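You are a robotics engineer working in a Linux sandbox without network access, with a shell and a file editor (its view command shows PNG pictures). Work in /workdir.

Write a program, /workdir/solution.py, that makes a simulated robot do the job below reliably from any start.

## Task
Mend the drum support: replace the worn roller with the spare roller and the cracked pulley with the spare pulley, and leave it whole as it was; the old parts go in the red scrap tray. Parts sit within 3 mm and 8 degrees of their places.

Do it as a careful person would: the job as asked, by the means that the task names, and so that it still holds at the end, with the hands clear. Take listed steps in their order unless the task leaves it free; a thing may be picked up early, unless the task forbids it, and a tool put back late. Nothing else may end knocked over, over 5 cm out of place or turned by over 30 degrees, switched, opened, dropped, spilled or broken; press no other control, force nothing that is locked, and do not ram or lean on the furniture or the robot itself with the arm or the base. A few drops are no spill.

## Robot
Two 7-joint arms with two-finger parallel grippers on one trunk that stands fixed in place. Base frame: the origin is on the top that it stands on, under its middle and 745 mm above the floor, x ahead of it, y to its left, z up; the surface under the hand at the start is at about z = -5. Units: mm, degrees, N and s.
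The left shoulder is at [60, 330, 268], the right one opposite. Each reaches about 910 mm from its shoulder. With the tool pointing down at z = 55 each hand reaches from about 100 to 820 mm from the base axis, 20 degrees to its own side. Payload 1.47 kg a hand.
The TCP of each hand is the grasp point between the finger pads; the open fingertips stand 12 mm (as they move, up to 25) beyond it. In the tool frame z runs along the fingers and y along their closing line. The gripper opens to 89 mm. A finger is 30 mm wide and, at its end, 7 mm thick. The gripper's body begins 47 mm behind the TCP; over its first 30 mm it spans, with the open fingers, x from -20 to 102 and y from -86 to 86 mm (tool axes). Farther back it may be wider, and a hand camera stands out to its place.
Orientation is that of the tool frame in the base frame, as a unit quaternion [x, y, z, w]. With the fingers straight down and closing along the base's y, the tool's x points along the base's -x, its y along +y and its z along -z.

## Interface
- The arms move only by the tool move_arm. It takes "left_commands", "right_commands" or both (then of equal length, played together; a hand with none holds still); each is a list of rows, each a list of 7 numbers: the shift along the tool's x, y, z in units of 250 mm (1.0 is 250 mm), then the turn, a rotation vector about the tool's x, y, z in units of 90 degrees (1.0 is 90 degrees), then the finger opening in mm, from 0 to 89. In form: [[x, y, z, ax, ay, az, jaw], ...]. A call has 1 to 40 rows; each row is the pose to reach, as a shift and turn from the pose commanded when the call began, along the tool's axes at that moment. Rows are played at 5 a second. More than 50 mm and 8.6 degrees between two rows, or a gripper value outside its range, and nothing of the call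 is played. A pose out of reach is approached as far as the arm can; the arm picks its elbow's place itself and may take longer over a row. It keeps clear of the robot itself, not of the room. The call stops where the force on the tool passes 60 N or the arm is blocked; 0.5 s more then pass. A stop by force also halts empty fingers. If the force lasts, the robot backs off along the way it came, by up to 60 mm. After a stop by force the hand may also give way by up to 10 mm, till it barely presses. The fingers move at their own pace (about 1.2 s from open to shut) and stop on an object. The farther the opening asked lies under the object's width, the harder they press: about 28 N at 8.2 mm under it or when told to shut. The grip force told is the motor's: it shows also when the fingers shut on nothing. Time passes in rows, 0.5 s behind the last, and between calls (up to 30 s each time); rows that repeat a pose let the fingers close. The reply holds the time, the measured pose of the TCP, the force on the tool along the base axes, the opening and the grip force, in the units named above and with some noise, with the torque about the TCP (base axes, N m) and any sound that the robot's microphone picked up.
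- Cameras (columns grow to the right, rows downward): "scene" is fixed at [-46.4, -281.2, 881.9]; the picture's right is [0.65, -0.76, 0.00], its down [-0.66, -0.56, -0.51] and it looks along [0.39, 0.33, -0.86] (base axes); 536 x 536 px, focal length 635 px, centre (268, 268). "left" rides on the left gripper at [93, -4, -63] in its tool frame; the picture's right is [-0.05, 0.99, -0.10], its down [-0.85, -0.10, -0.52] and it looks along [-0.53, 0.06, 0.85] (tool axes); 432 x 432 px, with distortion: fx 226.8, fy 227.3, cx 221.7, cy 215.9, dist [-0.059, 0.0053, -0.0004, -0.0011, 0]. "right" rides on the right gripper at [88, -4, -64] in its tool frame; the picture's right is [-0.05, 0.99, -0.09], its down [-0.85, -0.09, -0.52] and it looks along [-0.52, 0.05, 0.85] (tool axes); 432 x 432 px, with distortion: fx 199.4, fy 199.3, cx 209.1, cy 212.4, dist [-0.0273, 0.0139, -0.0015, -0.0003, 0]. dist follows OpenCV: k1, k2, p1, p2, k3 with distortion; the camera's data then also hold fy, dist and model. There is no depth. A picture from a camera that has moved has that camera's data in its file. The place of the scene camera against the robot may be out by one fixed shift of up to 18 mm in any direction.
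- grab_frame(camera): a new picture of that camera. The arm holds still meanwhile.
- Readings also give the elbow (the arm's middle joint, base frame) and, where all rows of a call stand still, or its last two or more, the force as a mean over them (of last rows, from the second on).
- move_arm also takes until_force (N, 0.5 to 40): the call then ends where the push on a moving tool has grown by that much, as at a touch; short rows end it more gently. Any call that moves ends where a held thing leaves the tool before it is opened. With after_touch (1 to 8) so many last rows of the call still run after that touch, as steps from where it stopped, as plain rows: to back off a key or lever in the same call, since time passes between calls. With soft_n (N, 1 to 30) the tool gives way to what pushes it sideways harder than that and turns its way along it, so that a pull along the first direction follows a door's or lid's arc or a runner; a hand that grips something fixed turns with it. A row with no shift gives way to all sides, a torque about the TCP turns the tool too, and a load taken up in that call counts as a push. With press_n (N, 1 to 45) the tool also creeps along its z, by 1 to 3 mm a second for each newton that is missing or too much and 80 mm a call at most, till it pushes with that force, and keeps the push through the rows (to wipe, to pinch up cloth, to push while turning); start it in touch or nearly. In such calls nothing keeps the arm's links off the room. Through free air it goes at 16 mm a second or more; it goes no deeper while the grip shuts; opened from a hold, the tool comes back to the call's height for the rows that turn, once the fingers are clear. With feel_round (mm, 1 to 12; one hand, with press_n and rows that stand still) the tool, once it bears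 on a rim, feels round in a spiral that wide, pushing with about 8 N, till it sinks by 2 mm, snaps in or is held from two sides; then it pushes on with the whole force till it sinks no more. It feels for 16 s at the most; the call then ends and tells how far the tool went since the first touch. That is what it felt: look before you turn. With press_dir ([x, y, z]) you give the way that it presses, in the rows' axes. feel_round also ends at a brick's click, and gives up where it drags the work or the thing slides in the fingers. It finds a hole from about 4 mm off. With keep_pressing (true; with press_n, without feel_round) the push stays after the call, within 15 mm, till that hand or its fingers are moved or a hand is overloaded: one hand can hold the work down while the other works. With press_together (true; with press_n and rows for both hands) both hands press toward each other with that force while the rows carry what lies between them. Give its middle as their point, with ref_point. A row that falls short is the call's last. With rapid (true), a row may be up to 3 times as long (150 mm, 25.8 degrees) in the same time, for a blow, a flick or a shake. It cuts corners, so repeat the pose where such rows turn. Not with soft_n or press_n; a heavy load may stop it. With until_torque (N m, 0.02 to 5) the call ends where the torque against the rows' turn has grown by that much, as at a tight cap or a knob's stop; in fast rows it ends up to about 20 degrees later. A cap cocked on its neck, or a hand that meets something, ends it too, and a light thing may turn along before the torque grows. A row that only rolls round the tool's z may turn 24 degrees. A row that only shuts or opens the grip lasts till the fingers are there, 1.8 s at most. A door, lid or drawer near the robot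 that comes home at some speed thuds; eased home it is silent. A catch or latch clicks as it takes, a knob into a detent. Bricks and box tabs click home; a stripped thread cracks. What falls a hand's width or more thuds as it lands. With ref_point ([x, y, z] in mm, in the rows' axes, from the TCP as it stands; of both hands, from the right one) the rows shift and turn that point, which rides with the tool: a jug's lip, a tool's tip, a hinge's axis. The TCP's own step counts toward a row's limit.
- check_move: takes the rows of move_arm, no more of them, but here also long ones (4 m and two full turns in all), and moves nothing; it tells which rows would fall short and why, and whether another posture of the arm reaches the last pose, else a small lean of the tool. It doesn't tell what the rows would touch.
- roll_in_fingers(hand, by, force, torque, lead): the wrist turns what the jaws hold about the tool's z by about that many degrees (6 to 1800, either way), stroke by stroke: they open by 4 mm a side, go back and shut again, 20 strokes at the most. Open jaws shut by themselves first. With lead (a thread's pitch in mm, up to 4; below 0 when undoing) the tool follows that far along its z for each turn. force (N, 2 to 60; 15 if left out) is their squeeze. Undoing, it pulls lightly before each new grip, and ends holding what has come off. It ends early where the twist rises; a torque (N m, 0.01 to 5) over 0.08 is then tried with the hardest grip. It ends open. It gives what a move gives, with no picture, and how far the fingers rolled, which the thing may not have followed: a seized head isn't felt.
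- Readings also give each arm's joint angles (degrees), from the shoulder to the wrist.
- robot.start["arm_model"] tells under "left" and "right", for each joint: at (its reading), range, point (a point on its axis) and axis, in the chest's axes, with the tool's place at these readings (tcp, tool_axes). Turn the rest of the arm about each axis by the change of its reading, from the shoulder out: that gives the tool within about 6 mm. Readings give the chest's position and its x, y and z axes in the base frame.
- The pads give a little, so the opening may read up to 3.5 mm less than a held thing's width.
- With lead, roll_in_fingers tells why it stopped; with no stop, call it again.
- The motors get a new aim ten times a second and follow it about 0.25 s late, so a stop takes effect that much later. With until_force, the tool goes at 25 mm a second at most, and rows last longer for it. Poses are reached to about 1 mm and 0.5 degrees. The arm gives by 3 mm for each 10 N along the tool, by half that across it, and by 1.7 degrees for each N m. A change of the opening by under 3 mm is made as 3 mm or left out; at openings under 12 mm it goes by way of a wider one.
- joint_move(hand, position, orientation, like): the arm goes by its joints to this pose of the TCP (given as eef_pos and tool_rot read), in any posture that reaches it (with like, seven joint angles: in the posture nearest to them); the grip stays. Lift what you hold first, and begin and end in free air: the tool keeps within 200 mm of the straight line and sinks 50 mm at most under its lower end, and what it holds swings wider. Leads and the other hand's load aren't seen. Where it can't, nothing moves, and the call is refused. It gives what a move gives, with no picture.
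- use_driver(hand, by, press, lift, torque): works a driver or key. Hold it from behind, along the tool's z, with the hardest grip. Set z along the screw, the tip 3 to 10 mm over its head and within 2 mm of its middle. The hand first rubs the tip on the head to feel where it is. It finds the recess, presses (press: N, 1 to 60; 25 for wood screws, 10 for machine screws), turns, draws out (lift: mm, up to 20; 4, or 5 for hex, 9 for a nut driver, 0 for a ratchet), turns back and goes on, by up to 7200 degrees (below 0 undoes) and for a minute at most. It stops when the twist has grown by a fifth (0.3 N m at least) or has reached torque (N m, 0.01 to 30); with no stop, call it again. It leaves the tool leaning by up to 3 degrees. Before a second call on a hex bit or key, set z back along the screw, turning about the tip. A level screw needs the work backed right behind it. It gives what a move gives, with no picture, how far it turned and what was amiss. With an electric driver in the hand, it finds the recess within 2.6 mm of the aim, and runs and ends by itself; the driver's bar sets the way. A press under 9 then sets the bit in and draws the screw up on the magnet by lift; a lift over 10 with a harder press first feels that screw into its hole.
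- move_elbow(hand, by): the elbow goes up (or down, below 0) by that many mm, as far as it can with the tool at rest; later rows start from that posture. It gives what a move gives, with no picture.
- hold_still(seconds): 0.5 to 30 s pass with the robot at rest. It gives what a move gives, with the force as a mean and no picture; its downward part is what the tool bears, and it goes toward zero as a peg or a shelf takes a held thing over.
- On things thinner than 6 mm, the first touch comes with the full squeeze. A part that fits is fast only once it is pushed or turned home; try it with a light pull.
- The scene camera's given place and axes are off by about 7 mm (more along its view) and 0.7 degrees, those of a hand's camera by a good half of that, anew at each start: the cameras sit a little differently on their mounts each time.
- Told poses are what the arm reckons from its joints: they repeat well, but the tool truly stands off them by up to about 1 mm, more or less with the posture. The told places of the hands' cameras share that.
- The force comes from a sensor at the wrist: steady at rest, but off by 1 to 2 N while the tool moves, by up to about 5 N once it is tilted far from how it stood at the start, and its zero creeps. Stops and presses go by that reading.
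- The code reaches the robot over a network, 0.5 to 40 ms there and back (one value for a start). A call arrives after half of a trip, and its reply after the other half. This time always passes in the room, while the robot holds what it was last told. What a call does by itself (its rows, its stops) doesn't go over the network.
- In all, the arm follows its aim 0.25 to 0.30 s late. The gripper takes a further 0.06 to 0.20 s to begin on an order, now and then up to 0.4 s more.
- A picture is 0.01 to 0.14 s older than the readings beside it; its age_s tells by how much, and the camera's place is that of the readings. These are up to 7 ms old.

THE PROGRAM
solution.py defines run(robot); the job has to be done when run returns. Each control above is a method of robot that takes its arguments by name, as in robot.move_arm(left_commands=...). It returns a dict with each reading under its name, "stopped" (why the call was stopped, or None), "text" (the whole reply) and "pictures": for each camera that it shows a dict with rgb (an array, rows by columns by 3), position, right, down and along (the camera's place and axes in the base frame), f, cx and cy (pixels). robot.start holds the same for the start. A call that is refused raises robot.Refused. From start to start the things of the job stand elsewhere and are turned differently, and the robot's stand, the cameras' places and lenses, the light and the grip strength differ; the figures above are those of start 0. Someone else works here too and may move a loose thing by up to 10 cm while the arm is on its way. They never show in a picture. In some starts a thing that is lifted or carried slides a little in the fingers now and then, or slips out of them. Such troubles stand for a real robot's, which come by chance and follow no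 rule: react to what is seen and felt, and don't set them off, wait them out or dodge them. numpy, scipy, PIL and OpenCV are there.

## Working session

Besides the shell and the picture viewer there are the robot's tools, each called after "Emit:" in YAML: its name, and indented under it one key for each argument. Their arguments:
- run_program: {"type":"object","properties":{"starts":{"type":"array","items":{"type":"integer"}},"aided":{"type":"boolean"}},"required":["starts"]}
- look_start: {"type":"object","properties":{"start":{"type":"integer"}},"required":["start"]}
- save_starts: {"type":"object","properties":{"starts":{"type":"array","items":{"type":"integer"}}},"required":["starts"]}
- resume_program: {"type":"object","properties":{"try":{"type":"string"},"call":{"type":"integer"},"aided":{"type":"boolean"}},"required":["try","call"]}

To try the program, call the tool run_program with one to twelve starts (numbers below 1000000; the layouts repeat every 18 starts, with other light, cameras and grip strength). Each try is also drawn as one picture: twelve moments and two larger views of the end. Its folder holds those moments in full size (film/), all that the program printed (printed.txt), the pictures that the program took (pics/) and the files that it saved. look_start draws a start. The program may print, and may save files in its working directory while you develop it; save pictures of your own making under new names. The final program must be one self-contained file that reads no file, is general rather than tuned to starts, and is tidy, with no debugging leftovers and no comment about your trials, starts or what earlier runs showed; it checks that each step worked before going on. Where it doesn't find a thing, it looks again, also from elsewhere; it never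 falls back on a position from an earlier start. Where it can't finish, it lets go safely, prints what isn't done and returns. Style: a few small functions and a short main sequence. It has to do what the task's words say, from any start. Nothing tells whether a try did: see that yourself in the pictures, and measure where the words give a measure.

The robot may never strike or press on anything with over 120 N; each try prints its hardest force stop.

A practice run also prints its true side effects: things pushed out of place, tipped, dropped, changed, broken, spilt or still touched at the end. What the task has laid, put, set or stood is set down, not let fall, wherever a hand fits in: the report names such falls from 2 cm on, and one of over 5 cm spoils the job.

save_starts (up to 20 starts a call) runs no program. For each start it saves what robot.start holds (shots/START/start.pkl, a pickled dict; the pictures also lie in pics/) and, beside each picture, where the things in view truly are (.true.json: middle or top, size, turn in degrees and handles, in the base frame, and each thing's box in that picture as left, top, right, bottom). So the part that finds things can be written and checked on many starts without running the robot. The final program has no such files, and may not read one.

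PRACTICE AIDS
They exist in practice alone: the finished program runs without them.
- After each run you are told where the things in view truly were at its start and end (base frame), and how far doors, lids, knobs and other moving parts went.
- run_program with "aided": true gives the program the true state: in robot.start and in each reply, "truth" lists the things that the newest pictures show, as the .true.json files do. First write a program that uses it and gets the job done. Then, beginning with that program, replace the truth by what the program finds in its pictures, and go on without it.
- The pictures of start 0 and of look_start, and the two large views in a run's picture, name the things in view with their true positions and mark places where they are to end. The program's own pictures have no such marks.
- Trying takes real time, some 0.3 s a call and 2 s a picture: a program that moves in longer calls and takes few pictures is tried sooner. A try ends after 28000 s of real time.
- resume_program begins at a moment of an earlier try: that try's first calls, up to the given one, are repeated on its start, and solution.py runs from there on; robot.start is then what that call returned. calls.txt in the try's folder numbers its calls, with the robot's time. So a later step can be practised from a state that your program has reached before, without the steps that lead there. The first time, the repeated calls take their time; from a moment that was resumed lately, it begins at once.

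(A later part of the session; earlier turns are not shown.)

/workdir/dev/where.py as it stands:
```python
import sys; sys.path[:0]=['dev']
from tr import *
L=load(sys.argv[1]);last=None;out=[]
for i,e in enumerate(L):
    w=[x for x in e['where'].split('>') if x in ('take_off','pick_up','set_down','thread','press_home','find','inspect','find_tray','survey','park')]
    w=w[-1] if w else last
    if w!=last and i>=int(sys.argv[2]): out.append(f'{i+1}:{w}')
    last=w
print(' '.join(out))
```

Emit:
run_program:
  starts: [108,109,110,111,112,113,114,115,116]

```text
start 108: the program ran to its end; ended at 480 s after 342 calls; force stops 0; side effects: none; picture: runs/026_start108/film.png
truly, at the start (base frame, mm): spare roller middle [328.0, -233.0, 14.0], turned -16.0 degrees; support roller middle [359.0, -35.0, 36.0], turned -91.0 degrees; spare pulley middle [318.0, -305.0, 14.0], turned -28.0 degrees; thrust collar middle [361.0, 163.0, 52.0], turned -91.0 degrees; retaining cap middle [361.0, 163.0, 68.0], turned -91.0 degrees; retaining cap middle [359.0, -35.0, 68.0], turned -91.0 degrees; retaining cap middle [360.0, 64.0, 57.0], turned -91.0 degrees; worn roller middle [361.0, 163.0, 36.0], turned -91.0 degrees; cracked pulley middle [360.0, 64.0, 36.0], turned -91.0 degrees; scrap top [396.0, 343.0, 7.0], turned 98.0 degrees; drum support middle [366.0, 64.0, 38.0], turned -91.0 degrees; roller kit board middle [358.0, 50.0, 5.0], turned -91.0 degrees; red scrap tray middle [396.0, 343.0, 18.0], turned 98.0 degrees; leaflet middle [654.0, 11.0, 127.0], turned -94.0 degrees
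truly, at the end (base frame, mm): spare roller middle [361.0, 163.0, 36.0], turned 84.0 degrees; support roller middle [359.0, -35.0, 36.0], turned -91.0 degrees; spare pulley middle [360.0, 64.0, 36.0], turned -5.0 degrees; retaining cap middle [361.0, 163.0, 68.0], turned -61.0 degrees; retaining cap middle [359.0, -35.0, 68.0], turned -91.0 degrees; retaining cap middle [360.0, 64.0, 57.0], turned -61.0 degrees; worn roller middle [391.0, 378.0, 18.0], turned 16.0 degrees; cracked pulley middle [401.0, 306.0, 18.0], turned 18.0 degrees; scrap top [396.0, 343.0, 7.0], turned 98.0 degrees; red scrap tray middle [396.0, 343.0, 18.0], turned 98.0 degrees; roller kit board middle [358.0, 50.0, 5.0], turned -91.0 degrees; drum support middle [366.0, 64.0, 38.0], turned -91.0 degrees; leaflet middle [654.0, 11.0, 127.0], turned -94.0 degrees; hose seal box middle [651.0, -547.0, 30.0], turned -65.0 degrees
The drum support is mended.

start 109: the program ran to its end; ended at 483 s after 345 calls; force stops 0; side effects: none; picture: runs/026_start109/film.png
truly, at the start (base frame, mm): spare roller middle [422.0, -286.0, 10.0], turned 118.0 degrees; support roller middle [362.0, -76.0, 31.0], turned -79.0 degrees; spare pulley middle [313.0, -291.0, 10.0], turned -32.0 degrees; thrust collar middle [362.0, -76.0, 46.0], turned -79.0 degrees; retaining cap middle [327.0, 107.0, 61.0], turned -79.0 degrees; retaining cap middle [362.0, -76.0, 61.0], turned -79.0 degrees; retaining cap middle [344.0, 15.0, 51.0], turned -79.0 degrees; worn roller middle [327.0, 107.0, 31.0], turned -79.0 degrees; cracked pulley middle [344.0, 15.0, 31.0], turned -79.0 degrees; scrap top [327.0, 312.0, 4.0], turned 146.0 degrees; leaflet middle [624.0, 30.0, 124.0], turned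 -88.0 degrees; drum support middle [350.0, 16.0, 33.0], turned -79.0 degrees; roller kit board middle [333.0, 19.0, 1.0], turned -87.0 degrees; red scrap tray middle [327.0, 312.0, 14.0], turned 146.0 degrees
truly, at the end (base frame, mm): spare roller middle [327.0, 107.0, 31.0], turned 122.0 degrees; support roller middle [362.0, -76.0, 31.0], turned -79.0 degrees; spare pulley middle [344.0, 15.0, 31.0], turned 21.0 degrees; retaining cap middle [327.0, 107.0, 61.0], turned -50.0 degrees; retaining cap middle [362.0, -76.0, 61.0], turned -79.0 degrees; retaining cap middle [344.0, 15.0, 51.0], turned -49.0 degrees; worn roller middle [356.0, 291.0, 14.0], turned -24.0 degrees; cracked pulley middle [297.0, 330.0, 14.0], turned -24.0 degrees; scrap top [327.0, 312.0, 4.0], turned 146.0 degrees; red scrap tray middle [327.0, 312.0, 14.0], turned 146.0 degrees; drum support middle [350.0, 16.0, 33.0], turned -79.0 degrees; leaflet middle [624.0, 30.0, 124.0], turned -88.0 degrees; roller kit board middle [333.0, 19.0, 1.0], turned -87.0 degrees; hose seal box middle [697.0, -473.0, 26.0], turned -113.0 degrees
The drum support is mended.

start 110: the program ran to its end; ended at 467 s after 342 calls; force stops 0; side effects: none; picture: runs/026_start110/film.png
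truly, at the start (base frame, mm): spare roller middle [381.0, -102.0, 12.0], turned -21.0 degrees; support roller middle [375.0, 52.0, 33.0], turned -75.0 degrees; spare pulley middle [452.0, -295.0, 4.0], turned -97.0 degrees; thrust collar middle [375.0, 52.0, 48.0], turned -75.0 degrees; retaining cap middle [327.0, 232.0, 63.0], turned -75.0 degrees; retaining cap middle [375.0, 52.0, 63.0], turned -75.0 degrees; retaining cap middle [351.0, 142.0, 53.0], turned -75.0 degrees; worn roller middle [327.0, 232.0, 33.0], turned -75.0 degrees; cracked pulley middle [351.0, 142.0, 33.0], turned -75.0 degrees; scrap top [298.0, 413.0, 6.0], turned -168.0 degrees; drum support middle [356.0, 143.0, 35.0], turned -75.0 degrees; roller kit board middle [353.0, 129.0, 4.0], turned -77.0 degrees; leaflet middle [634.0, 212.0, 126.0], turned -76.0 degrees; red scrap tray middle [298.0, 413.0, 16.0], turned -168.0 degrees
truly, at the end (base frame, mm): spare roller middle [327.0, 232.0, 33.0], turned -45.0 degrees; support roller middle [375.0, 52.0, 33.0], turned -75.0 degrees; spare pulley middle [351.0, 142.0, 33.0], turned -42.0 degrees; thrust collar middle [375.0, 52.0, 48.0], turned -75.0 degrees; retaining cap middle [327.0, 232.0, 63.0], turned -45.0 degrees; retaining cap middle [375.0, 52.0, 63.0], turned -75.0 degrees; retaining cap middle [351.0, 142.0, 53.0], turned -79.0 degrees; worn roller middle [337.0, 419.0, 16.0], turned 22.0 degrees; cracked pulley middle [259.0, 403.0, 16.0], turned 22.0 degrees; scrap top [298.0, 413.0, 6.0], turned -168.0 degrees; red scrap tray middle [298.0, 413.0, 16.0], turned -168.0 degrees; roller kit board middle [353.0, 129.0, 4.0], turned -77.0 degrees; drum support middle [357.0, 143.0, 35.0], turned -75.0 degrees; leaflet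 middle [634.0, 212.0, 126.0], turned -76.0 degrees
The drum support is mended.

start 111: the program ran to its end; ended at 555 s after 400 calls; force stops 0; side effects: none; picture: runs/026_start111/film.png
truly, at the start (base frame, mm): spare roller middle [365.0, -223.0, 15.0], turned -104.0 degrees; support roller middle [288.0, -25.0, 36.0], turned -92.0 degrees; spare pulley middle [281.0, -325.0, 15.0], turned -62.0 degrees; thrust collar middle [293.0, 164.0, 51.0], turned -92.0 degrees; thrust collar middle [288.0, -25.0, 51.0], turned -92.0 degrees; retaining cap middle [293.0, 164.0, 66.0], turned -92.0 degrees; retaining cap middle [288.0, -25.0, 66.0], turned -92.0 degrees; retaining cap middle [291.0, 69.0, 56.0], turned -92.0 degrees; worn roller middle [293.0, 164.0, 36.0], turned -92.0 degrees; cracked pulley middle [291.0, 69.0, 36.0], turned -92.0 degrees; scrap top [298.0, 348.0, 9.0], turned 93.0 degrees; leaflet middle [588.0, 18.0, 129.0], turned -89.0 degrees; drum support middle [296.0, 69.0, 38.0], turned -92.0 degrees; red scrap tray middle [298.0, 348.0, 19.0], turned 93.0 degrees; roller kit board middle [295.0, 69.0, 6.0], turned -92.0 degrees
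truly, at the end (base frame, mm): spare roller middle [293.0, 163.0, 36.0], turned -147.0 degrees; support roller middle [288.0, -25.0, 36.0], turned -92.0 degrees; spare pulley middle [291.0, 70.0, 36.0], turned 65.0 degrees; thrust collar middle [288.0, -25.0, 51.0], turned -92.0 degrees; retaining cap middle [294.0, 164.0, 66.0], turned -62.0 degrees; retaining cap middle [288.0, -25.0, 66.0], turned -92.0 degrees; retaining cap middle [291.0, 69.0, 56.0], turned -72.0 degrees; worn roller middle [295.0, 388.0, 19.0], turned 13.0 degrees; cracked pulley middle [303.0, 311.0, 19.0], turned 14.0 degrees; scrap top [298.0, 348.0, 9.0], turned 93.0 degrees; red scrap tray middle [298.0, 348.0, 19.0], turned 93.0 degrees; drum support middle [297.0, 69.0, 38.0], turned -92.0 degrees; roller kit board middle [295.0, 69.0, 6.0], turned -92.0 degrees; leaflet middle [588.0, 18.0, 129.0], turned -89.0 degrees; hose seal box middle [586.0, -487.0, 29.0], turned -113.0 degrees
Setback in the step 'fit the spare roller': it was not between the fingers.
The drum support is mended.

start 112: the program ran to its end; ended at 499 s after 342 calls; force stops 0; side effects: none; picture: runs/026_start112/film.png
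truly, at the start (base frame, mm): spare roller middle [363.0, -332.0, 11.0], turned -74.0 degrees; support roller middle [295.0, -157.0, 32.0], turned -95.0 degrees; spare pulley middle [248.0, -409.0, 11.0], turned -23.0 degrees; thrust collar middle [295.0, -157.0, 47.0], turned -95.0 degrees; retaining cap middle [310.0, 29.0, 62.0], turned -95.0 degrees; retaining cap middle [295.0, -157.0, 62.0], turned -95.0 degrees; retaining cap middle [303.0, -64.0, 52.0], turned -95.0 degrees; worn roller middle [310.0, 29.0, 32.0], turned -95.0 degrees; cracked pulley middle [303.0, -64.0, 32.0], turned -95.0 degrees; scrap top [358.0, 212.0, 5.0], turned 82.0 degrees; drum support middle [308.0, -64.0, 34.0], turned -95.0 degrees; roller kit board middle [307.0, -64.0, 2.0], turned -95.0 degrees; red scrap tray middle [358.0, 212.0, 15.0], turned 82.0 degrees; leaflet middle [586.0, -135.0, 125.0], turned -91.0 degrees; hose seal box middle [610.0, -624.0, 26.0], turned -74.0 degrees
truly, at the end (base frame, mm): spare roller middle [310.0, 28.0, 32.0], turned -79.0 degrees; support roller middle [296.0, -157.0, 32.0], turned -95.0 degrees; spare pulley middle [303.0, -63.0, 32.0], turned 176.0 degrees; retaining cap middle [310.0, 29.0, 62.0], turned -95.0 degrees; retaining cap middle [296.0, -157.0, 62.0], turned -94.0 degrees; retaining cap middle [303.0, -64.0, 52.0], turned -124.0 degrees; worn roller middle [352.0, 172.0, 15.0], turned -88.0 degrees; cracked pulley middle [363.0, 253.0, 15.0], turned 2.0 degrees; scrap top [358.0, 212.0, 5.0], turned 82.0 degrees; red scrap tray middle [358.0, 212.0, 15.0], turned 82.0 degrees; drum support middle [308.0, -64.0, 34.0], turned -95.0 degrees; leaflet middle [586.0, -135.0, 125.0], turned -91.0 degrees; roller kit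 board middle [307.0, -64.0, 2.0], turned -95.0 degrees; hose seal box middle [610.0, -624.0, 26.0], turned -74.0 degrees
The drum support is mended.

start 113: the program ran to its end; ended at 539 s after 382 calls; force stops 0; side effects: none; picture: runs/026_start113/film.png
truly, at the start (base frame, mm): spare roller middle [451.0, -124.0, 10.0], turned 52.0 degrees; support roller middle [370.0, 35.0, 31.0], turned -73.0 degrees; spare pulley middle [474.0, -201.0, 10.0], turned -111.0 degrees; thrust collar middle [314.0, 212.0, 46.0], turned -73.0 degrees; thrust collar middle [370.0, 35.0, 46.0], turned -73.0 degrees; retaining cap middle [314.0, 212.0, 61.0], turned -73.0 degrees; retaining cap middle [370.0, 35.0, 61.0], turned -73.0 degrees; retaining cap middle [342.0, 123.0, 50.0], turned -73.0 degrees; worn roller middle [314.0, 212.0, 31.0], turned -73.0 degrees; cracked pulley middle [342.0, 123.0, 31.0], turned -73.0 degrees; scrap top [321.0, 412.0, 4.0], turned -74.0 degrees; leaflet middle [610.0, 318.0, 124.0], turned -79.0 degrees; red scrap tray middle [321.0, 412.0, 15.0], turned -74.0 degrees; drum support middle [347.0, 125.0, 32.0], turned -73.0 degrees; roller kit board middle [336.0, 142.0, 1.0], turned -79.0 degrees
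truly, at the end (base frame, mm): spare roller middle [314.0, 212.0, 31.0], turned 42.0 degrees; support roller middle [370.0, 35.0, 31.0], turned -73.0 degrees; spare pulley middle [342.0, 124.0, 31.0], turned -51.0 degrees; thrust collar middle [370.0, 35.0, 46.0], turned -73.0 degrees; retaining cap middle [314.0, 212.0, 61.0], turned -41.0 degrees; retaining cap middle [370.0, 35.0, 61.0], turned -73.0 degrees; retaining cap middle [342.0, 123.0, 50.0], turned -60.0 degrees; worn roller middle [310.0, 451.0, 14.0], turned 26.0 degrees; cracked pulley middle [333.0, 374.0, 14.0], turned 25.0 degrees; scrap top [322.0, 412.0, 4.0], turned -74.0 degrees; red scrap tray middle [322.0, 412.0, 15.0], turned -74.0 degrees; leaflet middle [610.0, 318.0, 124.0], turned -79.0 degrees; roller kit board middle [336.0, 142.0, 1.0], turned -79.0 degrees; drum support middle [347.0, 125.0, 32.0], turned -73.0 degrees; hose seal box middle [780.0, -339.0, 26.0], turned -113.0 degrees
Setback in the step 'put the collar back': it slipped out of the fingers.
Setback in the step 'put the collar back': the fingers met something beside it and nudged it away.
The drum support is mended.

start 114: the program ran to its end; ended at 493 s after 347 calls; force stops 0; side effects: none; picture: runs/026_start114/film.png
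truly, at the start (base frame, mm): spare roller middle [476.0, -339.0, 18.0], turned 74.0 degrees; support roller middle [349.0, -163.0, 40.0], turned -98.0 degrees; spare pulley middle [368.0, -478.0, 18.0], turned -137.0 degrees; thrust collar middle [349.0, -163.0, 56.0], turned -98.0 degrees; retaining cap middle [375.0, 34.0, 72.0], turned -98.0 degrees; retaining cap middle [349.0, -163.0, 72.0], turned -98.0 degrees; retaining cap middle [362.0, -64.0, 61.0], turned -98.0 degrees; worn roller middle [375.0, 34.0, 40.0], turned -98.0 degrees; cracked pulley middle [362.0, -64.0, 40.0], turned -98.0 degrees; scrap top [422.0, 237.0, 11.0], turned 163.0 degrees; drum support middle [368.0, -65.0, 42.0], turned -98.0 degrees; roller kit board middle [387.0, -75.0, 8.0], turned -93.0 degrees; red scrap tray middle [422.0, 237.0, 23.0], turned 163.0 degrees; leaflet middle [680.0, 11.0, 131.0], turned -92.0 degrees
truly, at the end (base frame, mm): spare roller middle [376.0, 35.0, 40.0], turned 67.0 degrees; support roller middle [349.0, -163.0, 40.0], turned -98.0 degrees; spare pulley middle [362.0, -64.0, 40.0], turned 1.0 degrees; thrust collar middle [375.0, 35.0, 56.0], turned -85.0 degrees; retaining cap middle [376.0, 35.0, 72.0], turned -77.0 degrees; retaining cap middle [349.0, -163.0, 72.0], turned -98.0 degrees; retaining cap middle [362.0, -64.0, 61.0], turned -128.0 degrees; worn roller middle [387.0, 246.0, 22.0], turned -7.0 degrees; cracked pulley middle [456.0, 226.0, 22.0], turned -6.0 degrees; scrap top [422.0, 237.0, 11.0], turned 163.0 degrees; red scrap tray middle [422.0, 237.0, 23.0], turned 163.0 degrees; leaflet middle [680.0, 11.0, 131.0], turned -92.0 degrees; drum support middle [368.0, -65.0, 42.0], turned -98.0 degrees; roller kit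 board middle [387.0, -75.0, 8.0], turned -93.0 degrees
The drum support is mended.

start 115: the program ran to its end; ended at 462 s after 332 calls; force stops 0; side effects: none; picture: runs/026_start115/film.png
truly, at the start (base frame, mm): spare roller middle [247.0, -223.0, 14.0], turned -124.0 degrees; support roller middle [308.0, -15.0, 34.0], turned -102.0 degrees; spare pulley middle [191.0, -266.0, 14.0], turned 115.0 degrees; thrust collar middle [345.0, 167.0, 50.0], turned -102.0 degrees; thrust collar middle [308.0, -15.0, 50.0], turned -102.0 degrees; retaining cap middle [345.0, 167.0, 64.0], turned -102.0 degrees; retaining cap middle [308.0, -15.0, 64.0], turned -102.0 degrees; retaining cap middle [326.0, 76.0, 54.0], turned -102.0 degrees; worn roller middle [345.0, 167.0, 34.0], turned -102.0 degrees; cracked pulley middle [326.0, 76.0, 34.0], turned -102.0 degrees; scrap top [413.0, 334.0, 8.0], turned 68.0 degrees; leaflet middle [595.0, -12.0, 128.0], turned -110.0 degrees; red scrap tray middle [413.0, 334.0, 19.0], turned 68.0 degrees; drum support middle [332.0, 75.0, 36.0], turned -102.0 degrees; roller kit board middle [321.0, 85.0, 5.0], turned -105.0 degrees
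truly, at the end (base frame, mm): spare roller middle [345.0, 167.0, 34.0], turned -14.0 degrees; support roller middle [308.0, -15.0, 34.0], turned -102.0 degrees; spare pulley middle [326.0, 76.0, 34.0], turned -115.0 degrees; thrust collar middle [308.0, -15.0, 50.0], turned -102.0 degrees; retaining cap middle [345.0, 167.0, 64.0], turned -72.0 degrees; retaining cap middle [308.0, -15.0, 64.0], turned -102.0 degrees; retaining cap middle [327.0, 76.0, 54.0], turned -72.0 degrees; worn roller middle [400.0, 300.0, 18.0], turned -24.0 degrees; cracked pulley middle [424.0, 367.0, 18.0], turned -13.0 degrees; scrap top [413.0, 334.0, 8.0], turned 68.0 degrees; red scrap tray middle [413.0, 334.0, 19.0], turned 68.0 degrees; drum support middle [332.0, 75.0, 36.0], turned -102.0 degrees; roller kit board middle [321.0, 85.0, 5.0], turned -105.0 degrees; leaflet middle [595.0, -12.0, 128.0], turned -110.0 degrees; hose seal box middle [497.0, -553.0, 24.0], turned -52.0 degrees
The drum support is mended.

start 116: the program ran to its end; ended at 489 s after 339 calls; force stops 0; side effects: none; picture: runs/026_start116/film.png
truly, at the start (base frame, mm): spare roller middle [297.0, -308.0, 18.0], turned 123.0 degrees; support roller middle [363.0, 1.0, 40.0], turned -99.0 degrees; spare pulley middle [355.0, -239.0, 18.0], turned -131.0 degrees; thrust collar middle [395.0, 196.0, 56.0], turned -99.0 degrees; retaining cap middle [395.0, 196.0, 72.0], turned -99.0 degrees; retaining cap middle [363.0, 1.0, 72.0], turned -99.0 degrees; retaining cap middle [379.0, 99.0, 61.0], turned -99.0 degrees; worn roller middle [395.0, 196.0, 40.0], turned -99.0 degrees; cracked pulley middle [379.0, 99.0, 40.0], turned -99.0 degrees; scrap top [435.0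, 379.0, 11.0], turned 89.0 degrees; drum support middle [385.0, 98.0, 42.0], turned -99.0 degrees; roller kit board middle [376.0, 88.0, 9.0], turned -99.0 degrees; red scrap tray middle [435.0, 379.0, 22.0], turned 89.0 degrees; leaflet middle [672.0, 54.0, 131.0], turned -98.0 degrees
truly, at the end (base frame, mm): spare roller middle [396.0, 195.0, 40.0], turned 109.0 degrees; support roller middle [364.0, 1.0, 40.0], turned -99.0 degrees; spare pulley middle [379.0, 98.0, 40.0], turned -128.0 degrees; thrust collar middle [364.0, 1.0, 56.0], turned -99.0 degrees; retaining cap middle [395.0, 196.0, 72.0], turned -90.0 degrees; retaining cap middle [364.0, 1.0, 72.0], turned -99.0 degrees; retaining cap middle [379.0, 99.0, 61.0], turned -71.0 degrees; worn roller middle [435.0, 413.0, 22.0], turned -9.0 degrees; cracked pulley middle [433.0, 341.0, 22.0], turned 5.0 degrees; scrap top [435.0, 379.0, 11.0], turned 89.0 degrees; red scrap tray middle [435.0, 379.0, 22.0], turned 89.0 degrees; drum support middle [385.0, 98.0, 42.0], turned -99.0 degrees; roller kit board middle [376.0, 88.0, 9.0], turned -99.0 degrees; leaflet middle [672.0, 54.0, 131.0], turned -98.0 degrees; hose seal box middle [594.0, -506.0, 30.0], turned -98.0 degrees
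The drum support is mended.
```

```bash
cd /workdir; python3 dev/tr.py 026 | cut -c1-160; python3 dev/where.py 026_start111 60 | cut -c1-700
```

```text
026_start108 cpu19 elb 363/-289 j6 22/22 j7 147/142 feel[157] slide[299, 328] heard pop pop snap26 snap26 side 4@298
026_start109 cpu19 elb 343/-335 j6 22/21 j7 143/152 feel[153] slide[297, 331] heard pop pop snap14 snap14 side 4@172
026_start110 cpu19 elb 347/-345 j6 22/25 j7 144/149 feel[] slide[296, 328] heard pop pop snap14 snap14 side 5@172
026_start111 cpu23 elb 412/-321 j6 23/22 j7 147/156 feel[] slide[349, 386] heard pop pop snap38 snap45 side 3@382
026_start112 cpu18 elb 332/-378 j6 22/22 j7 135/160 feel[150, 283] slide[294, 328] heard pop pop snap38 snap38 side 4@293
026_start113 cpu28 elb 367/-341 j6 21/28 j7 144/145 feel[] slide[157, 302, 335, 368] heard pop pop snap26 snap14 side 5@78
    261 mount>take>rise>move ['stopped in row 5 (left hand): the held thing left the tool; the commanded pose is now the ']
026_start114 cpu19 elb 340/-359 j6 24/24 j7 132/152 feel[154] slide[299, 332] heard pop pop snap26 snap26 side 5@298
026_start115 cpu23 elb 379/-287 j6 22/36 j7 159/139 feel[154] slide[297] heard pop pop snap14 snap side 3@176
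026_start116 cpu18 elb 365/-298 j6 24/23 j7 149/161 feel[152] slide[295, 326] heard pop pop snap38 snap38 side 4@69
61:take_off 78:park 79:set_down 85:park 89:take_off 99:park 100:set_down 106:find_tray 110:take_off 121:set_down 127:find 131:find_tray 137:find 143:pick_up 159:find 164:pick_up 174:thread 185:park 190:take_off 215:park 216:set_down 220:find_tray 224:take_off 240:set_down 246:find 250:find_tray 256:find 262:pick_up 272:thread 295:find 298:pick_up 308:thread 321:find 323:pick_up 332:thread 343:press_home 354:find 359:pick_up 368:thread 379:press_home 388:find 392:find_tray 394:find 396:find_tray
```

Emit:
run_program:
  starts: [117,118,119,120,121,122,123,124,125]

```text
start 117: the program ran to its end; ended at 495 s after 346 calls; force stops 0; side effects: none; picture: runs/027_start117/film.png
truly, at the start (base frame, mm): spare roller middle [443.0, -209.0, 19.0], turned 68.0 degrees; support roller middle [391.0, -83.0, 39.0], turned -81.0 degrees; spare pulley middle [513.0, -316.0, 19.0], turned -148.0 degrees; thrust collar middle [391.0, -83.0, 55.0], turned -81.0 degrees; retaining cap middle [362.0, 104.0, 70.0], turned -81.0 degrees; retaining cap middle [391.0, -83.0, 70.0], turned -81.0 degrees; retaining cap middle [376.0, 11.0, 60.0], turned -81.0 degrees; worn roller middle [362.0, 104.0, 39.0], turned -81.0 degrees; cracked pulley middle [376.0, 11.0, 39.0], turned -81.0 degrees; scrap top [331.0, 298.0, 12.0], turned 175.0 degrees; leaflet middle [659.0, 189.0, 132.0], turned -81.0 degrees; red scrap tray middle [331.0, 298.0, 23.0], turned 175.0 degrees; drum support middle [382.0, 11.0, 41.0], turned -81.0 degrees; roller kit board middle [380.0, 11.0, 10.0], turned -81.0 degrees
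truly, at the end (base frame, mm): spare roller middle [362.0, 104.0, 39.0], turned 60.0 degrees; spare pulley middle [376.0, 10.0, 39.0], turned -122.0 degrees; thrust collar middle [361.0, 104.0, 55.0], turned -62.0 degrees; retaining cap middle [362.0, 104.0, 70.0], turned -51.0 degrees; retaining cap middle [377.0, 11.0, 60.0], turned -52.0 degrees; worn roller middle [370.0, 295.0, 22.0], turned 5.0 degrees; cracked pulley middle [290.0, 298.0, 22.0], turned 5.0 degrees; scrap top [332.0, 298.0, 12.0], turned 175.0 degrees; red scrap tray middle [332.0, 298.0, 23.0], turned 175.0 degrees; leaflet middle [659.0, 189.0, 132.0], turned -81.0 degrees; drum support middle [382.0, 12.0, 41.0], turned -81.0 degrees; roller kit board middle [380.0, 11.0, 10.0], turned -81.0 degrees; hose seal box middle [779.0, -469.0, 33.0], turned -62.0 degrees
The drum support is mended.

start 118: the program ran to its end; ended at 480 s after 335 calls; force stops 0; side effects: none; picture: runs/027_start118/film.png
truly, at the start (base frame, mm): spare roller middle [475.0, -269.0, 15.0], turned 177.0 degrees; support roller middle [410.0, -57.0, 36.0], turned -79.0 degrees; spare pulley middle [506.0, -197.0, 15.0], turned -25.0 degrees; thrust collar middle [373.0, 131.0, 52.0], turned -79.0 degrees; thrust collar middle [410.0, -57.0, 52.0], turned -79.0 degrees; retaining cap middle [373.0, 131.0, 67.0], turned -79.0 degrees; retaining cap middle [410.0, -57.0, 67.0], turned -79.0 degrees; retaining cap middle [392.0, 37.0, 57.0], turned -79.0 degrees; worn roller middle [373.0, 131.0, 36.0], turned -79.0 degrees; cracked pulley middle [392.0, 37.0, 36.0], turned -79.0 degrees; scrap top [359.0, 306.0, 8.0], turned 107.0 degrees; red scrap tray middle [359.0, 306.0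, 18.0], turned 107.0 degrees; drum support middle [397.0, 38.0, 38.0], turned -79.0 degrees; roller kit board middle [384.0, 39.0, 6.0], turned -79.0 degrees; leaflet middle [662.0, 114.0, 129.0], turned -78.0 degrees
truly, at the end (base frame, mm): spare roller middle [373.0, 131.0, 36.0], turned -175.0 degrees; support roller middle [410.0, -57.0, 36.0], turned -79.0 degrees; spare pulley middle [393.0, 37.0, 36.0], turned 10.0 degrees; retaining cap middle [374.0, 131.0, 67.0], turned -79.0 degrees; retaining cap middle [410.0, -57.0, 67.0], turned -79.0 degrees; retaining cap middle [392.0, 37.0, 57.0], turned -50.0 degrees; worn roller middle [347.0, 340.0, 19.0], turned 26.0 degrees; cracked pulley middle [370.0, 270.0, 19.0], turned -63.0 degrees; scrap top [359.0, 306.0, 8.0], turned 107.0 degrees; red scrap tray middle [359.0, 306.0, 18.0], turned 107.0 degrees; drum support middle [398.0, 38.0, 38.0], turned -79.0 degrees; roller kit board middle [384.0, 39.0, 6.0], turned -79.0 degrees; leaflet middle [662.0, 114.0, 129.0], turned -78.0 degrees
The drum support is mended.

start 119: the program ran to its end; ended at 506 s after 367 calls; force stops 0; side effects: none; picture: runs/027_start119/film.png
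truly, at the start (base frame, mm): spare roller middle [335.0, -210.0, 10.0], turned 112.0 degrees; support roller middle [299.0, -81.0, 30.0], turned -88.0 degrees; spare pulley middle [322.0, -379.0, 10.0], turned 32.0 degrees; thrust collar middle [293.0, 104.0, 46.0], turned -88.0 degrees; thrust collar middle [299.0, -81.0, 46.0], turned -88.0 degrees; retaining cap middle [293.0, 104.0, 60.0], turned -88.0 degrees; retaining cap middle [299.0, -81.0, 60.0], turned -88.0 degrees; retaining cap middle [296.0, 11.0, 50.0], turned -88.0 degrees; worn roller middle [293.0, 104.0, 30.0], turned -88.0 degrees; cracked pulley middle [296.0, 11.0, 30.0], turned -88.0 degrees; scrap top [309.0, 280.0, 4.0], turned 92.0 degrees; leaflet middle [581.0, -23.0, 124.0], turned -91.0 degrees; drum support middle [301.0, 11.0, 32.0], turned -88.0 degrees; roller kit board middle [299.0, 11.0, 1.0], turned -88.0 degrees; red scrap tray middle [309.0, 280.0, 16.0], turned 92.0 degrees
truly, at the end (base frame, mm): spare roller middle [293.0, 104.0, 30.0], turned 90.0 degrees; support roller middle [299.0, -81.0, 30.0], turned -88.0 degrees; spare pulley middle [296.0, 11.0, 30.0], turned 167.0 degrees; thrust collar middle [299.0, -81.0, 46.0], turned -88.0 degrees; retaining cap middle [293.0, 104.0, 60.0], turned -58.0 degrees; retaining cap middle [299.0, -81.0, 60.0], turned -88.0 degrees; retaining cap middle [296.0, 11.0, 50.0], turned -58.0 degrees; worn roller middle [308.0, 321.0, 14.0], turned 11.0 degrees; cracked pulley middle [313.0, 241.0, 14.0], turned -81.0 degrees; scrap top [309.0, 280.0, 4.0], turned 92.0 degrees; red scrap tray middle [309.0, 280.0, 16.0], turned 92.0 degrees; drum support middle [301.0, 11.0, 32.0], turned -88.0 degrees; leaflet middle [581.0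, -23.0, 124.0], turned -91.0 degrees; roller kit board middle [299.0, 11.0, 1.0], turned -88.0 degrees
Setback in the step 'fit the spare pulley': it slipped out of the fingers.
The drum support is mended.

start 120: the program ran to its end; ended at 478 s after 340 calls; force stops 0; side effects: none; picture: runs/027_start120/film.png
truly, at the start (base frame, mm): spare roller middle [288.0, -221.0, 19.0], turned -68.0 degrees; support roller middle [337.0, -80.0, 40.0], turned -92.0 degrees; spare pulley middle [321.0, -319.0, 19.0], turned 92.0 degrees; thrust collar middle [342.0, 109.0, 55.0], turned -92.0 degrees; thrust collar middle [337.0, -80.0, 55.0], turned -92.0 degrees; retaining cap middle [342.0, 109.0, 70.0], turned -92.0 degrees; retaining cap middle [337.0, -80.0, 70.0], turned -92.0 degrees; retaining cap middle [340.0, 14.0, 60.0], turned -92.0 degrees; worn roller middle [342.0, 109.0, 40.0], turned -92.0 degrees; cracked pulley middle [340.0, 14.0, 40.0], turned -92.0 degrees; scrap top [365.0, 304.0, 12.0], turned -11.0 degrees; drum support middle [345.0, 14.0, 42.0], turned -92.0 degrees; roller kit board middle [332.0, 15.0, 10.0], turned -92.0 degrees; leaflet middle [617.0, 83.0, 133.0], turned -90.0 degrees; hose seal box middle [616.0, -577.0, 34.0], turned -147.0 degrees; red scrap tray middle [365.0, 304.0, 23.0], turned -11.0 degrees
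truly, at the end (base frame, mm): spare roller middle [342.0, 109.0, 40.0], turned -85.0 degrees; support roller middle [337.0, -80.0, 40.0], turned -91.0 degrees; thrust collar middle [342.0, 109.0, 55.0], turned -80.0 degrees; thrust collar middle [337.0, -80.0, 55.0], turned -91.0 degrees; retaining cap middle [342.0, 109.0, 70.0], turned -61.0 degrees; retaining cap middle [337.0, -80.0, 70.0], turned -91.0 degrees; worn roller middle [327.0, 310.0, 23.0], turned -1.0 degrees; cracked pulley middle [402.0, 297.0, 23.0], turned -1.0 degrees; scrap top [365.0, 304.0, 12.0], turned -11.0 degrees; red scrap tray middle [365.0, 304.0, 23.0], turned -11.0 degrees; leaflet middle [617.0, 83.0, 133.0], turned -90.0 degrees; drum support middle [345.0, 14.0, 42.0], turned -91.0 degrees; roller kit board middle [332.0, 15.0, 10.0], turned -92.0 degrees; hose seal box middle [616.0, -577.0, 34.0], turned -147.0 degrees
The drum support is mended.

start 121: the program ran to its end; ended at 513 s after 366 calls; force stops 0; side effects: none; picture: runs/027_start121/film.png
truly, at the start (base frame, mm): spare roller middle [531.0, -394.0, 15.0], turned -2.0 degrees; support roller middle [395.0, -199.0, 36.0], turned -76.0 degrees; spare pulley middle [547.0, -314.0, 15.0], turned 12.0 degrees; thrust collar middle [348.0, -19.0, 51.0], turned -76.0 degrees; thrust collar middle [395.0, -199.0, 51.0], turned -76.0 degrees; retaining cap middle [348.0, -19.0, 66.0], turned -76.0 degrees; retaining cap middle [395.0, -199.0, 66.0], turned -76.0 degrees; retaining cap middle [372.0, -109.0, 56.0], turned -76.0 degrees; worn roller middle [348.0, -19.0, 36.0], turned -76.0 degrees; cracked pulley middle [372.0, -109.0, 36.0], turned -76.0 degrees; scrap top [331.0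, 167.0, 9.0], turned 101.0 degrees; drum support middle [377.0, -108.0, 38.0], turned -76.0 degrees; red scrap tray middle [331.0, 167.0, 20.0], turned 101.0 degrees; roller kit board middle [375.0, -108.0, 7.0], turned -76.0 degrees; leaflet middle [647.0, -6.0, 129.0], turned -77.0 degrees
truly, at the end (base frame, mm): spare roller middle [348.0, -19.0, 36.0], turned 155.0 degrees; support roller middle [395.0, -199.0, 36.0], turned -76.0 degrees; spare pulley middle [372.0, -109.0, 36.0], turned 146.0 degrees; thrust collar middle [348.0, -19.0, 51.0], turned -74.0 degrees; retaining cap middle [348.0, -19.0, 66.0], turned -46.0 degrees; retaining cap middle [395.0, -199.0, 66.0], turned -75.0 degrees; retaining cap middle [372.0, -109.0, 56.0], turned -79.0 degrees; worn roller middle [324.0, 203.0, 19.0], turned -69.0 degrees; cracked pulley middle [338.0, 132.0, 19.0], turned -69.0 degrees; scrap top [331.0, 167.0, 9.0], turned 101.0 degrees; red scrap tray middle [331.0, 167.0, 20.0], turned 101.0 degrees; drum support middle [377.0, -108.0, 38.0], turned -76.0 degrees; roller kit board middle [375.0, -108.0, 7.0], turned -76.0 degrees; leaflet middle [647.0, -6.0, 129.0], turned -77.0 degrees
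Setback in the step 'fit the spare pulley': it slipped out of the fingers.
Setback in the step 'put the pulley's cap back': it slipped out of the fingers.
The drum support is mended.

start 122: the program ran to its end; ended at 474 s after 342 calls; force stops 0; side effects: none; picture: runs/027_start122/film.png
truly, at the start (base frame, mm): spare roller middle [406.0, -284.0, 11.0], turned 106.0 degrees; support roller middle [345.0, -76.0, 33.0], turned -93.0 degrees; spare pulley middle [313.0, -218.0, 11.0], turned 100.0 degrees; thrust collar middle [345.0, -76.0, 49.0], turned -93.0 degrees; retaining cap middle [354.0, 123.0, 65.0], turned -93.0 degrees; retaining cap middle [345.0, -76.0, 65.0], turned -93.0 degrees; retaining cap middle [350.0, 23.0, 54.0], turned -93.0 degrees; worn roller middle [354.0, 123.0, 33.0], turned -93.0 degrees; cracked pulley middle [350.0, 23.0, 33.0], turned -93.0 degrees; scrap top [394.0, 290.0, 4.0], turned -90.0 degrees; red scrap tray middle [394.0, 290.0, 16.0], turned -90.0 degrees; drum support middle [356.0, 23.0, 34.0], turned -93.0 degrees; roller kit board middle [354.0, 23.0, 1.0], turned -93.0 degrees; leaflet middle [642.0, -40.0, 123.0], turned -91.0 degrees
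truly, at the end (base frame, mm): spare roller middle [354.0, 123.0, 33.0], turned 95.0 degrees; support roller middle [345.0, -76.0, 33.0], turned -93.0 degrees; spare pulley middle [350.0, 24.0, 33.0], turned 83.0 degrees; retaining cap middle [354.0, 123.0, 65.0], turned -73.0 degrees; retaining cap middle [345.0, -76.0, 65.0], turned -93.0 degrees; retaining cap middle [350.0, 24.0, 54.0], turned -72.0 degrees; worn roller middle [395.0, 325.0, 15.0], turned 10.0 degrees; cracked pulley middle [395.0, 254.0, 15.0], turned 10.0 degrees; scrap top [394.0, 290.0, 4.0], turned -90.0 degrees; red scrap tray middle [394.0, 290.0, 16.0], turned -90.0 degrees; drum support middle [356.0, 23.0, 34.0], turned -93.0 degrees; leaflet middle [642.0, -40.0, 123.0], turned -91.0 degrees; roller kit board middle [354.0, 23.0, 1.0], turned -93.0 degrees; hose seal box middle [672.0, -529.0, 27.0], turned -130.0 degrees
The drum support is mended.

start 123: the program ran to its end; ended at 503 s after 354 calls; force stops 0; side effects: none; picture: runs/027_start123/film.png
truly, at the start (base frame, mm): spare roller middle [347.0, -329.0, 16.0], turned -160.0 degrees; support roller middle [319.0, -60.0, 36.0], turned -89.0 degrees; spare pulley middle [295.0, -385.0, 12.0], turned -97.0 degrees; thrust collar middle [315.0, 128.0, 52.0], turned -89.0 degrees; thrust collar middle [319.0, -60.0, 52.0], turned -89.0 degrees; retaining cap middle [315.0, 128.0, 67.0], turned -89.0 degrees; retaining cap middle [319.0, -60.0, 67.0], turned -89.0 degrees; retaining cap middle [317.0, 34.0, 56.0], turned -89.0 degrees; worn roller middle [315.0, 128.0, 36.0], turned -89.0 degrees; cracked pulley middle [317.0, 34.0, 36.0], turned -89.0 degrees; scrap top [340.0, 307.0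, 9.0], turned 91.0 degrees; leaflet middle [614.0, -2.0, 129.0], turned -89.0 degrees; drum support middle [323.0, 34.0, 38.0], turned -89.0 degrees; roller kit board middle [322.0, 42.0, 7.0], turned -88.0 degrees; red scrap tray middle [340.0, 307.0, 21.0], turned 91.0 degrees
truly, at the end (base frame, mm): spare roller middle [315.0, 128.0, 36.0], turned -109.0 degrees; support roller middle [319.0, -60.0, 36.0], turned -89.0 degrees; spare pulley middle [317.0, 34.0, 36.0], turned -43.0 degrees; thrust collar middle [319.0, -60.0, 52.0], turned -89.0 degrees; retaining cap middle [315.0, 128.0, 67.0], turned -90.0 degrees; retaining cap middle [319.0, -60.0, 67.0], turned -89.0 degrees; retaining cap middle [317.0, 34.0, 56.0], turned -120.0 degrees; worn roller middle [339.0, 345.0, 20.0], turned 14.0 degrees; cracked pulley middle [342.0, 270.0, 20.0], turned 11.0 degrees; scrap top [341.0, 307.0, 9.0], turned 91.0 degrees; red scrap tray middle [341.0, 307.0, 21.0], turned 91.0 degrees; drum support middle [323.0, 34.0, 38.0], turned -89.0 degrees; roller kit board middle [322.0, 42.0, 7.0], turned -88.0 degrees; leaflet middle [614.0, -2.0, 129.0], turned -89.0 degrees
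The drum support is mended.

start 124: the program ran to its end; ended at 496 s after 349 calls; force stops 0; side effects: none; picture: runs/027_start124/film.png
truly, at the start (base frame, mm): spare roller middle [518.0, -230.0, 13.0], turned -42.0 degrees; support roller middle [381.0, -83.0, 34.0], turned -79.0 degrees; spare pulley middle [421.0, -384.0, 13.0], turned 92.0 degrees; thrust collar middle [345.0, 107.0, 50.0], turned -79.0 degrees; thrust collar middle [381.0, -83.0, 50.0], turned -79.0 degrees; retaining cap middle [345.0, 107.0, 66.0], turned -79.0 degrees; retaining cap middle [381.0, -83.0, 66.0], turned -79.0 degrees; retaining cap middle [363.0, 12.0, 55.0], turned -79.0 degrees; worn roller middle [345.0, 107.0, 34.0], turned -79.0 degrees; cracked pulley middle [363.0, 12.0, 34.0], turned -79.0 degrees; scrap top [375.0, 287.0, 6.0], turned 99.0 degrees; drum support middle [369.0, 13.0, 36.0], turned -79.0 degrees; roller kit board middle [389.0, 17.0, 4.0], turned -80.0 degrees; red scrap tray middle [375.0, 287.0, 16.0], turned 99.0 degrees; leaflet middle [679.0, 108.0, 126.0], turned -78.0 degrees; hose seal box middle [821.0, -484.0, 29.0], turned -118.0 degrees
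truly, at the end (base frame, mm): spare roller middle [345.0, 107.0, 34.0], turned -44.0 degrees; support roller middle [381.0, -83.0, 34.0], turned -79.0 degrees; spare pulley middle [362.0, 13.0, 34.0], turned -108.0 degrees; thrust collar middle [381.0, -83.0, 50.0], turned -79.0 degrees; retaining cap middle [345.0, 107.0, 66.0], turned -60.0 degrees; retaining cap middle [381.0, -83.0, 66.0], turned -79.0 degrees; retaining cap middle [363.0, 12.0, 55.0], turned -59.0 degrees; worn roller middle [368.0, 326.0, 17.0], turned 19.0 degrees; cracked pulley middle [382.0, 247.0, 17.0], turned -71.0 degrees; scrap top [375.0, 287.0, 6.0], turned 99.0 degrees; red scrap tray middle [375.0, 287.0, 16.0], turned 99.0 degrees; drum support middle [368.0, 13.0, 36.0], turned -79.0 degrees; roller kit board middle [389.0, 17.0, 4.0], turned -80.0 degrees; leaflet middle [679.0, 108.0, 126.0], turned -78.0 degrees
The drum support is mended.

start 125: the program ran to its end; ended at 510 s after 367 calls; force stops 0; side effects: none; picture: runs/027_start125/film.png
truly, at the start (base frame, mm): spare roller middle [447.0, -233.0, 16.0], turned 100.0 degrees; support roller middle [373.0, -91.0, 37.0], turned -80.0 degrees; spare pulley middle [366.0, -368.0, 16.0], turned 160.0 degrees; thrust collar middle [338.0, 99.0, 53.0], turned -80.0 degrees; thrust collar middle [373.0, -91.0, 53.0], turned -80.0 degrees; retaining cap middle [338.0, 99.0, 69.0], turned -80.0 degrees; retaining cap middle [373.0, -91.0, 69.0], turned -80.0 degrees; retaining cap middle [355.0, 4.0, 58.0], turned -80.0 degrees; worn roller middle [338.0, 99.0, 37.0], turned -80.0 degrees; cracked pulley middle [355.0, 4.0, 37.0], turned -80.0 degrees; scrap top [328.0, 315.0, 9.0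], turned 98.0 degrees; drum support middle [361.0, 5.0, 39.0], turned -80.0 degrees; roller kit board middle [346.0, 16.0, 7.0], turned -85.0 degrees; leaflet middle [649.0, 29.0, 129.0], turned -84.0 degrees; red scrap tray middle [328.0, 315.0, 20.0], turned 98.0 degrees
truly, at the end (base frame, mm): spare roller middle [338.0, 100.0, 37.0], turned 107.0 degrees; support roller middle [373.0, -91.0, 37.0], turned -80.0 degrees; spare pulley middle [355.0, 4.0, 37.0], turned -143.0 degrees; thrust collar middle [337.0, 100.0, 53.0], turned -47.0 degrees; retaining cap middle [338.0, 99.0, 69.0], turned -50.0 degrees; retaining cap middle [373.0, -91.0, 69.0], turned -80.0 degrees; retaining cap middle [355.0, 4.0, 58.0], turned -51.0 degrees; worn roller middle [322.0, 352.0, 20.0], turned 15.0 degrees; cracked pulley middle [333.0, 278.0, 20.0], turned 17.0 degrees; scrap top [328.0, 315.0, 9.0], turned 98.0 degrees; red scrap tray middle [328.0, 315.0, 20.0], turned 98.0 degrees; drum support middle [361.0, 5.0, 39.0], turned -80.0 degrees; roller kit board middle [346.0, 16.0, 7.0], turned -85.0 degrees; hose seal box middle [731.0, -466.0, 33.0], turned -21.0 degrees; leaflet middle [649.0, 29.0, 129.0], turned -84.0 degrees
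Setback in the step 'fit the spare roller': it slipped out of the fingers.
The drum support is mended.
```

```bash
cd /workdir && python3 dev/tr.py 027 | cut -c1-160; ls runs | tail -20; cat dev/build.sh; wc -l dev/main.py
```

```text
027_start117 cpu19 elb 337/-336 j6 24/27 j7 143/147 feel[153, 240] slide[298, 332] heard pop pop snap14 snap14 side 4@70
027_start118 cpu19 elb 339/-346 j6 23/28 j7 137/145 feel[312] slide[152, 288, 321] heard pop pop snap14 snap14 side 3@68
027_start119 cpu21 elb 383/-349 j6 22/21 j7 146/158 feel[156] slide[322, 353] heard pop pop snap14 snap26 side 2@70
    233 mount>thread>line_up>travel>swing ['stopped (right hand): the held thing left the tool; the commanded pose is now the measured']
027_start120 cpu18 elb 334/-338 j6 25/24 j7 141/155 feel[] slide[292, 326] heard pop pop snap14 snap14 side 2@291
027_start121 cpu22 elb 341/-352 j6 24/23 j7 126/163 feel[151] slide[309] heard pop pop snap snap side 3@172
    227 mount>take>rise>move ['stopped in row 10 (right hand): the held thing left the tool; the commanded pose is now th']
    325 mount>take>rise>move ['stopped in row 5 (right hand): the held thing left the tool; the commanded pose is now the']
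027_start122 cpu24 elb 375/-332 j6 21/21 j7 134/154 feel[289] slide[300, 328] heard pop pop snap38 snap26 side 3@177
027_start123 cpu19 elb 356/-354 j6 23/23 j7 139/143 feel[242] slide[156, 306, 340] heard pop pop snap14 snap26 side 3@177
027_start124 cpu19 elb 344/-355 j6 23/24 j7 137/145 feel[] slide[158, 312] heard pop pop snap14 snap side 4@180
027_start125 cpu20 elb 345/-324 j6 24/23 j7 144/148 feel[172] slide[317, 353] heard pop pop snap38 snap38 side 3@195
    145 mount>take>rise>move ['stopped in row 8 (right hand): the held thing left the tool; the commanded pose is now the']
025_start32
025_start34
026_start108
026_start109
026_start110
026_start111
026_start112
026_start113
026_start114
026_start115
026_start116
027_start117
027_start118
027_start119
027_start120
027_start121
027_start122
027_start123
027_start124
027_start125
#!/bin/sh
# dev/main.py is the clean source; "build.sh t" appends the tracer
cd /workdir; if [ "$1" = t ]; then cat dev/main.py dev/trace.py > solution.py; else cp dev/main.py solution.py; fi; python3 -c "import solution"
1069 dev/main.py
```

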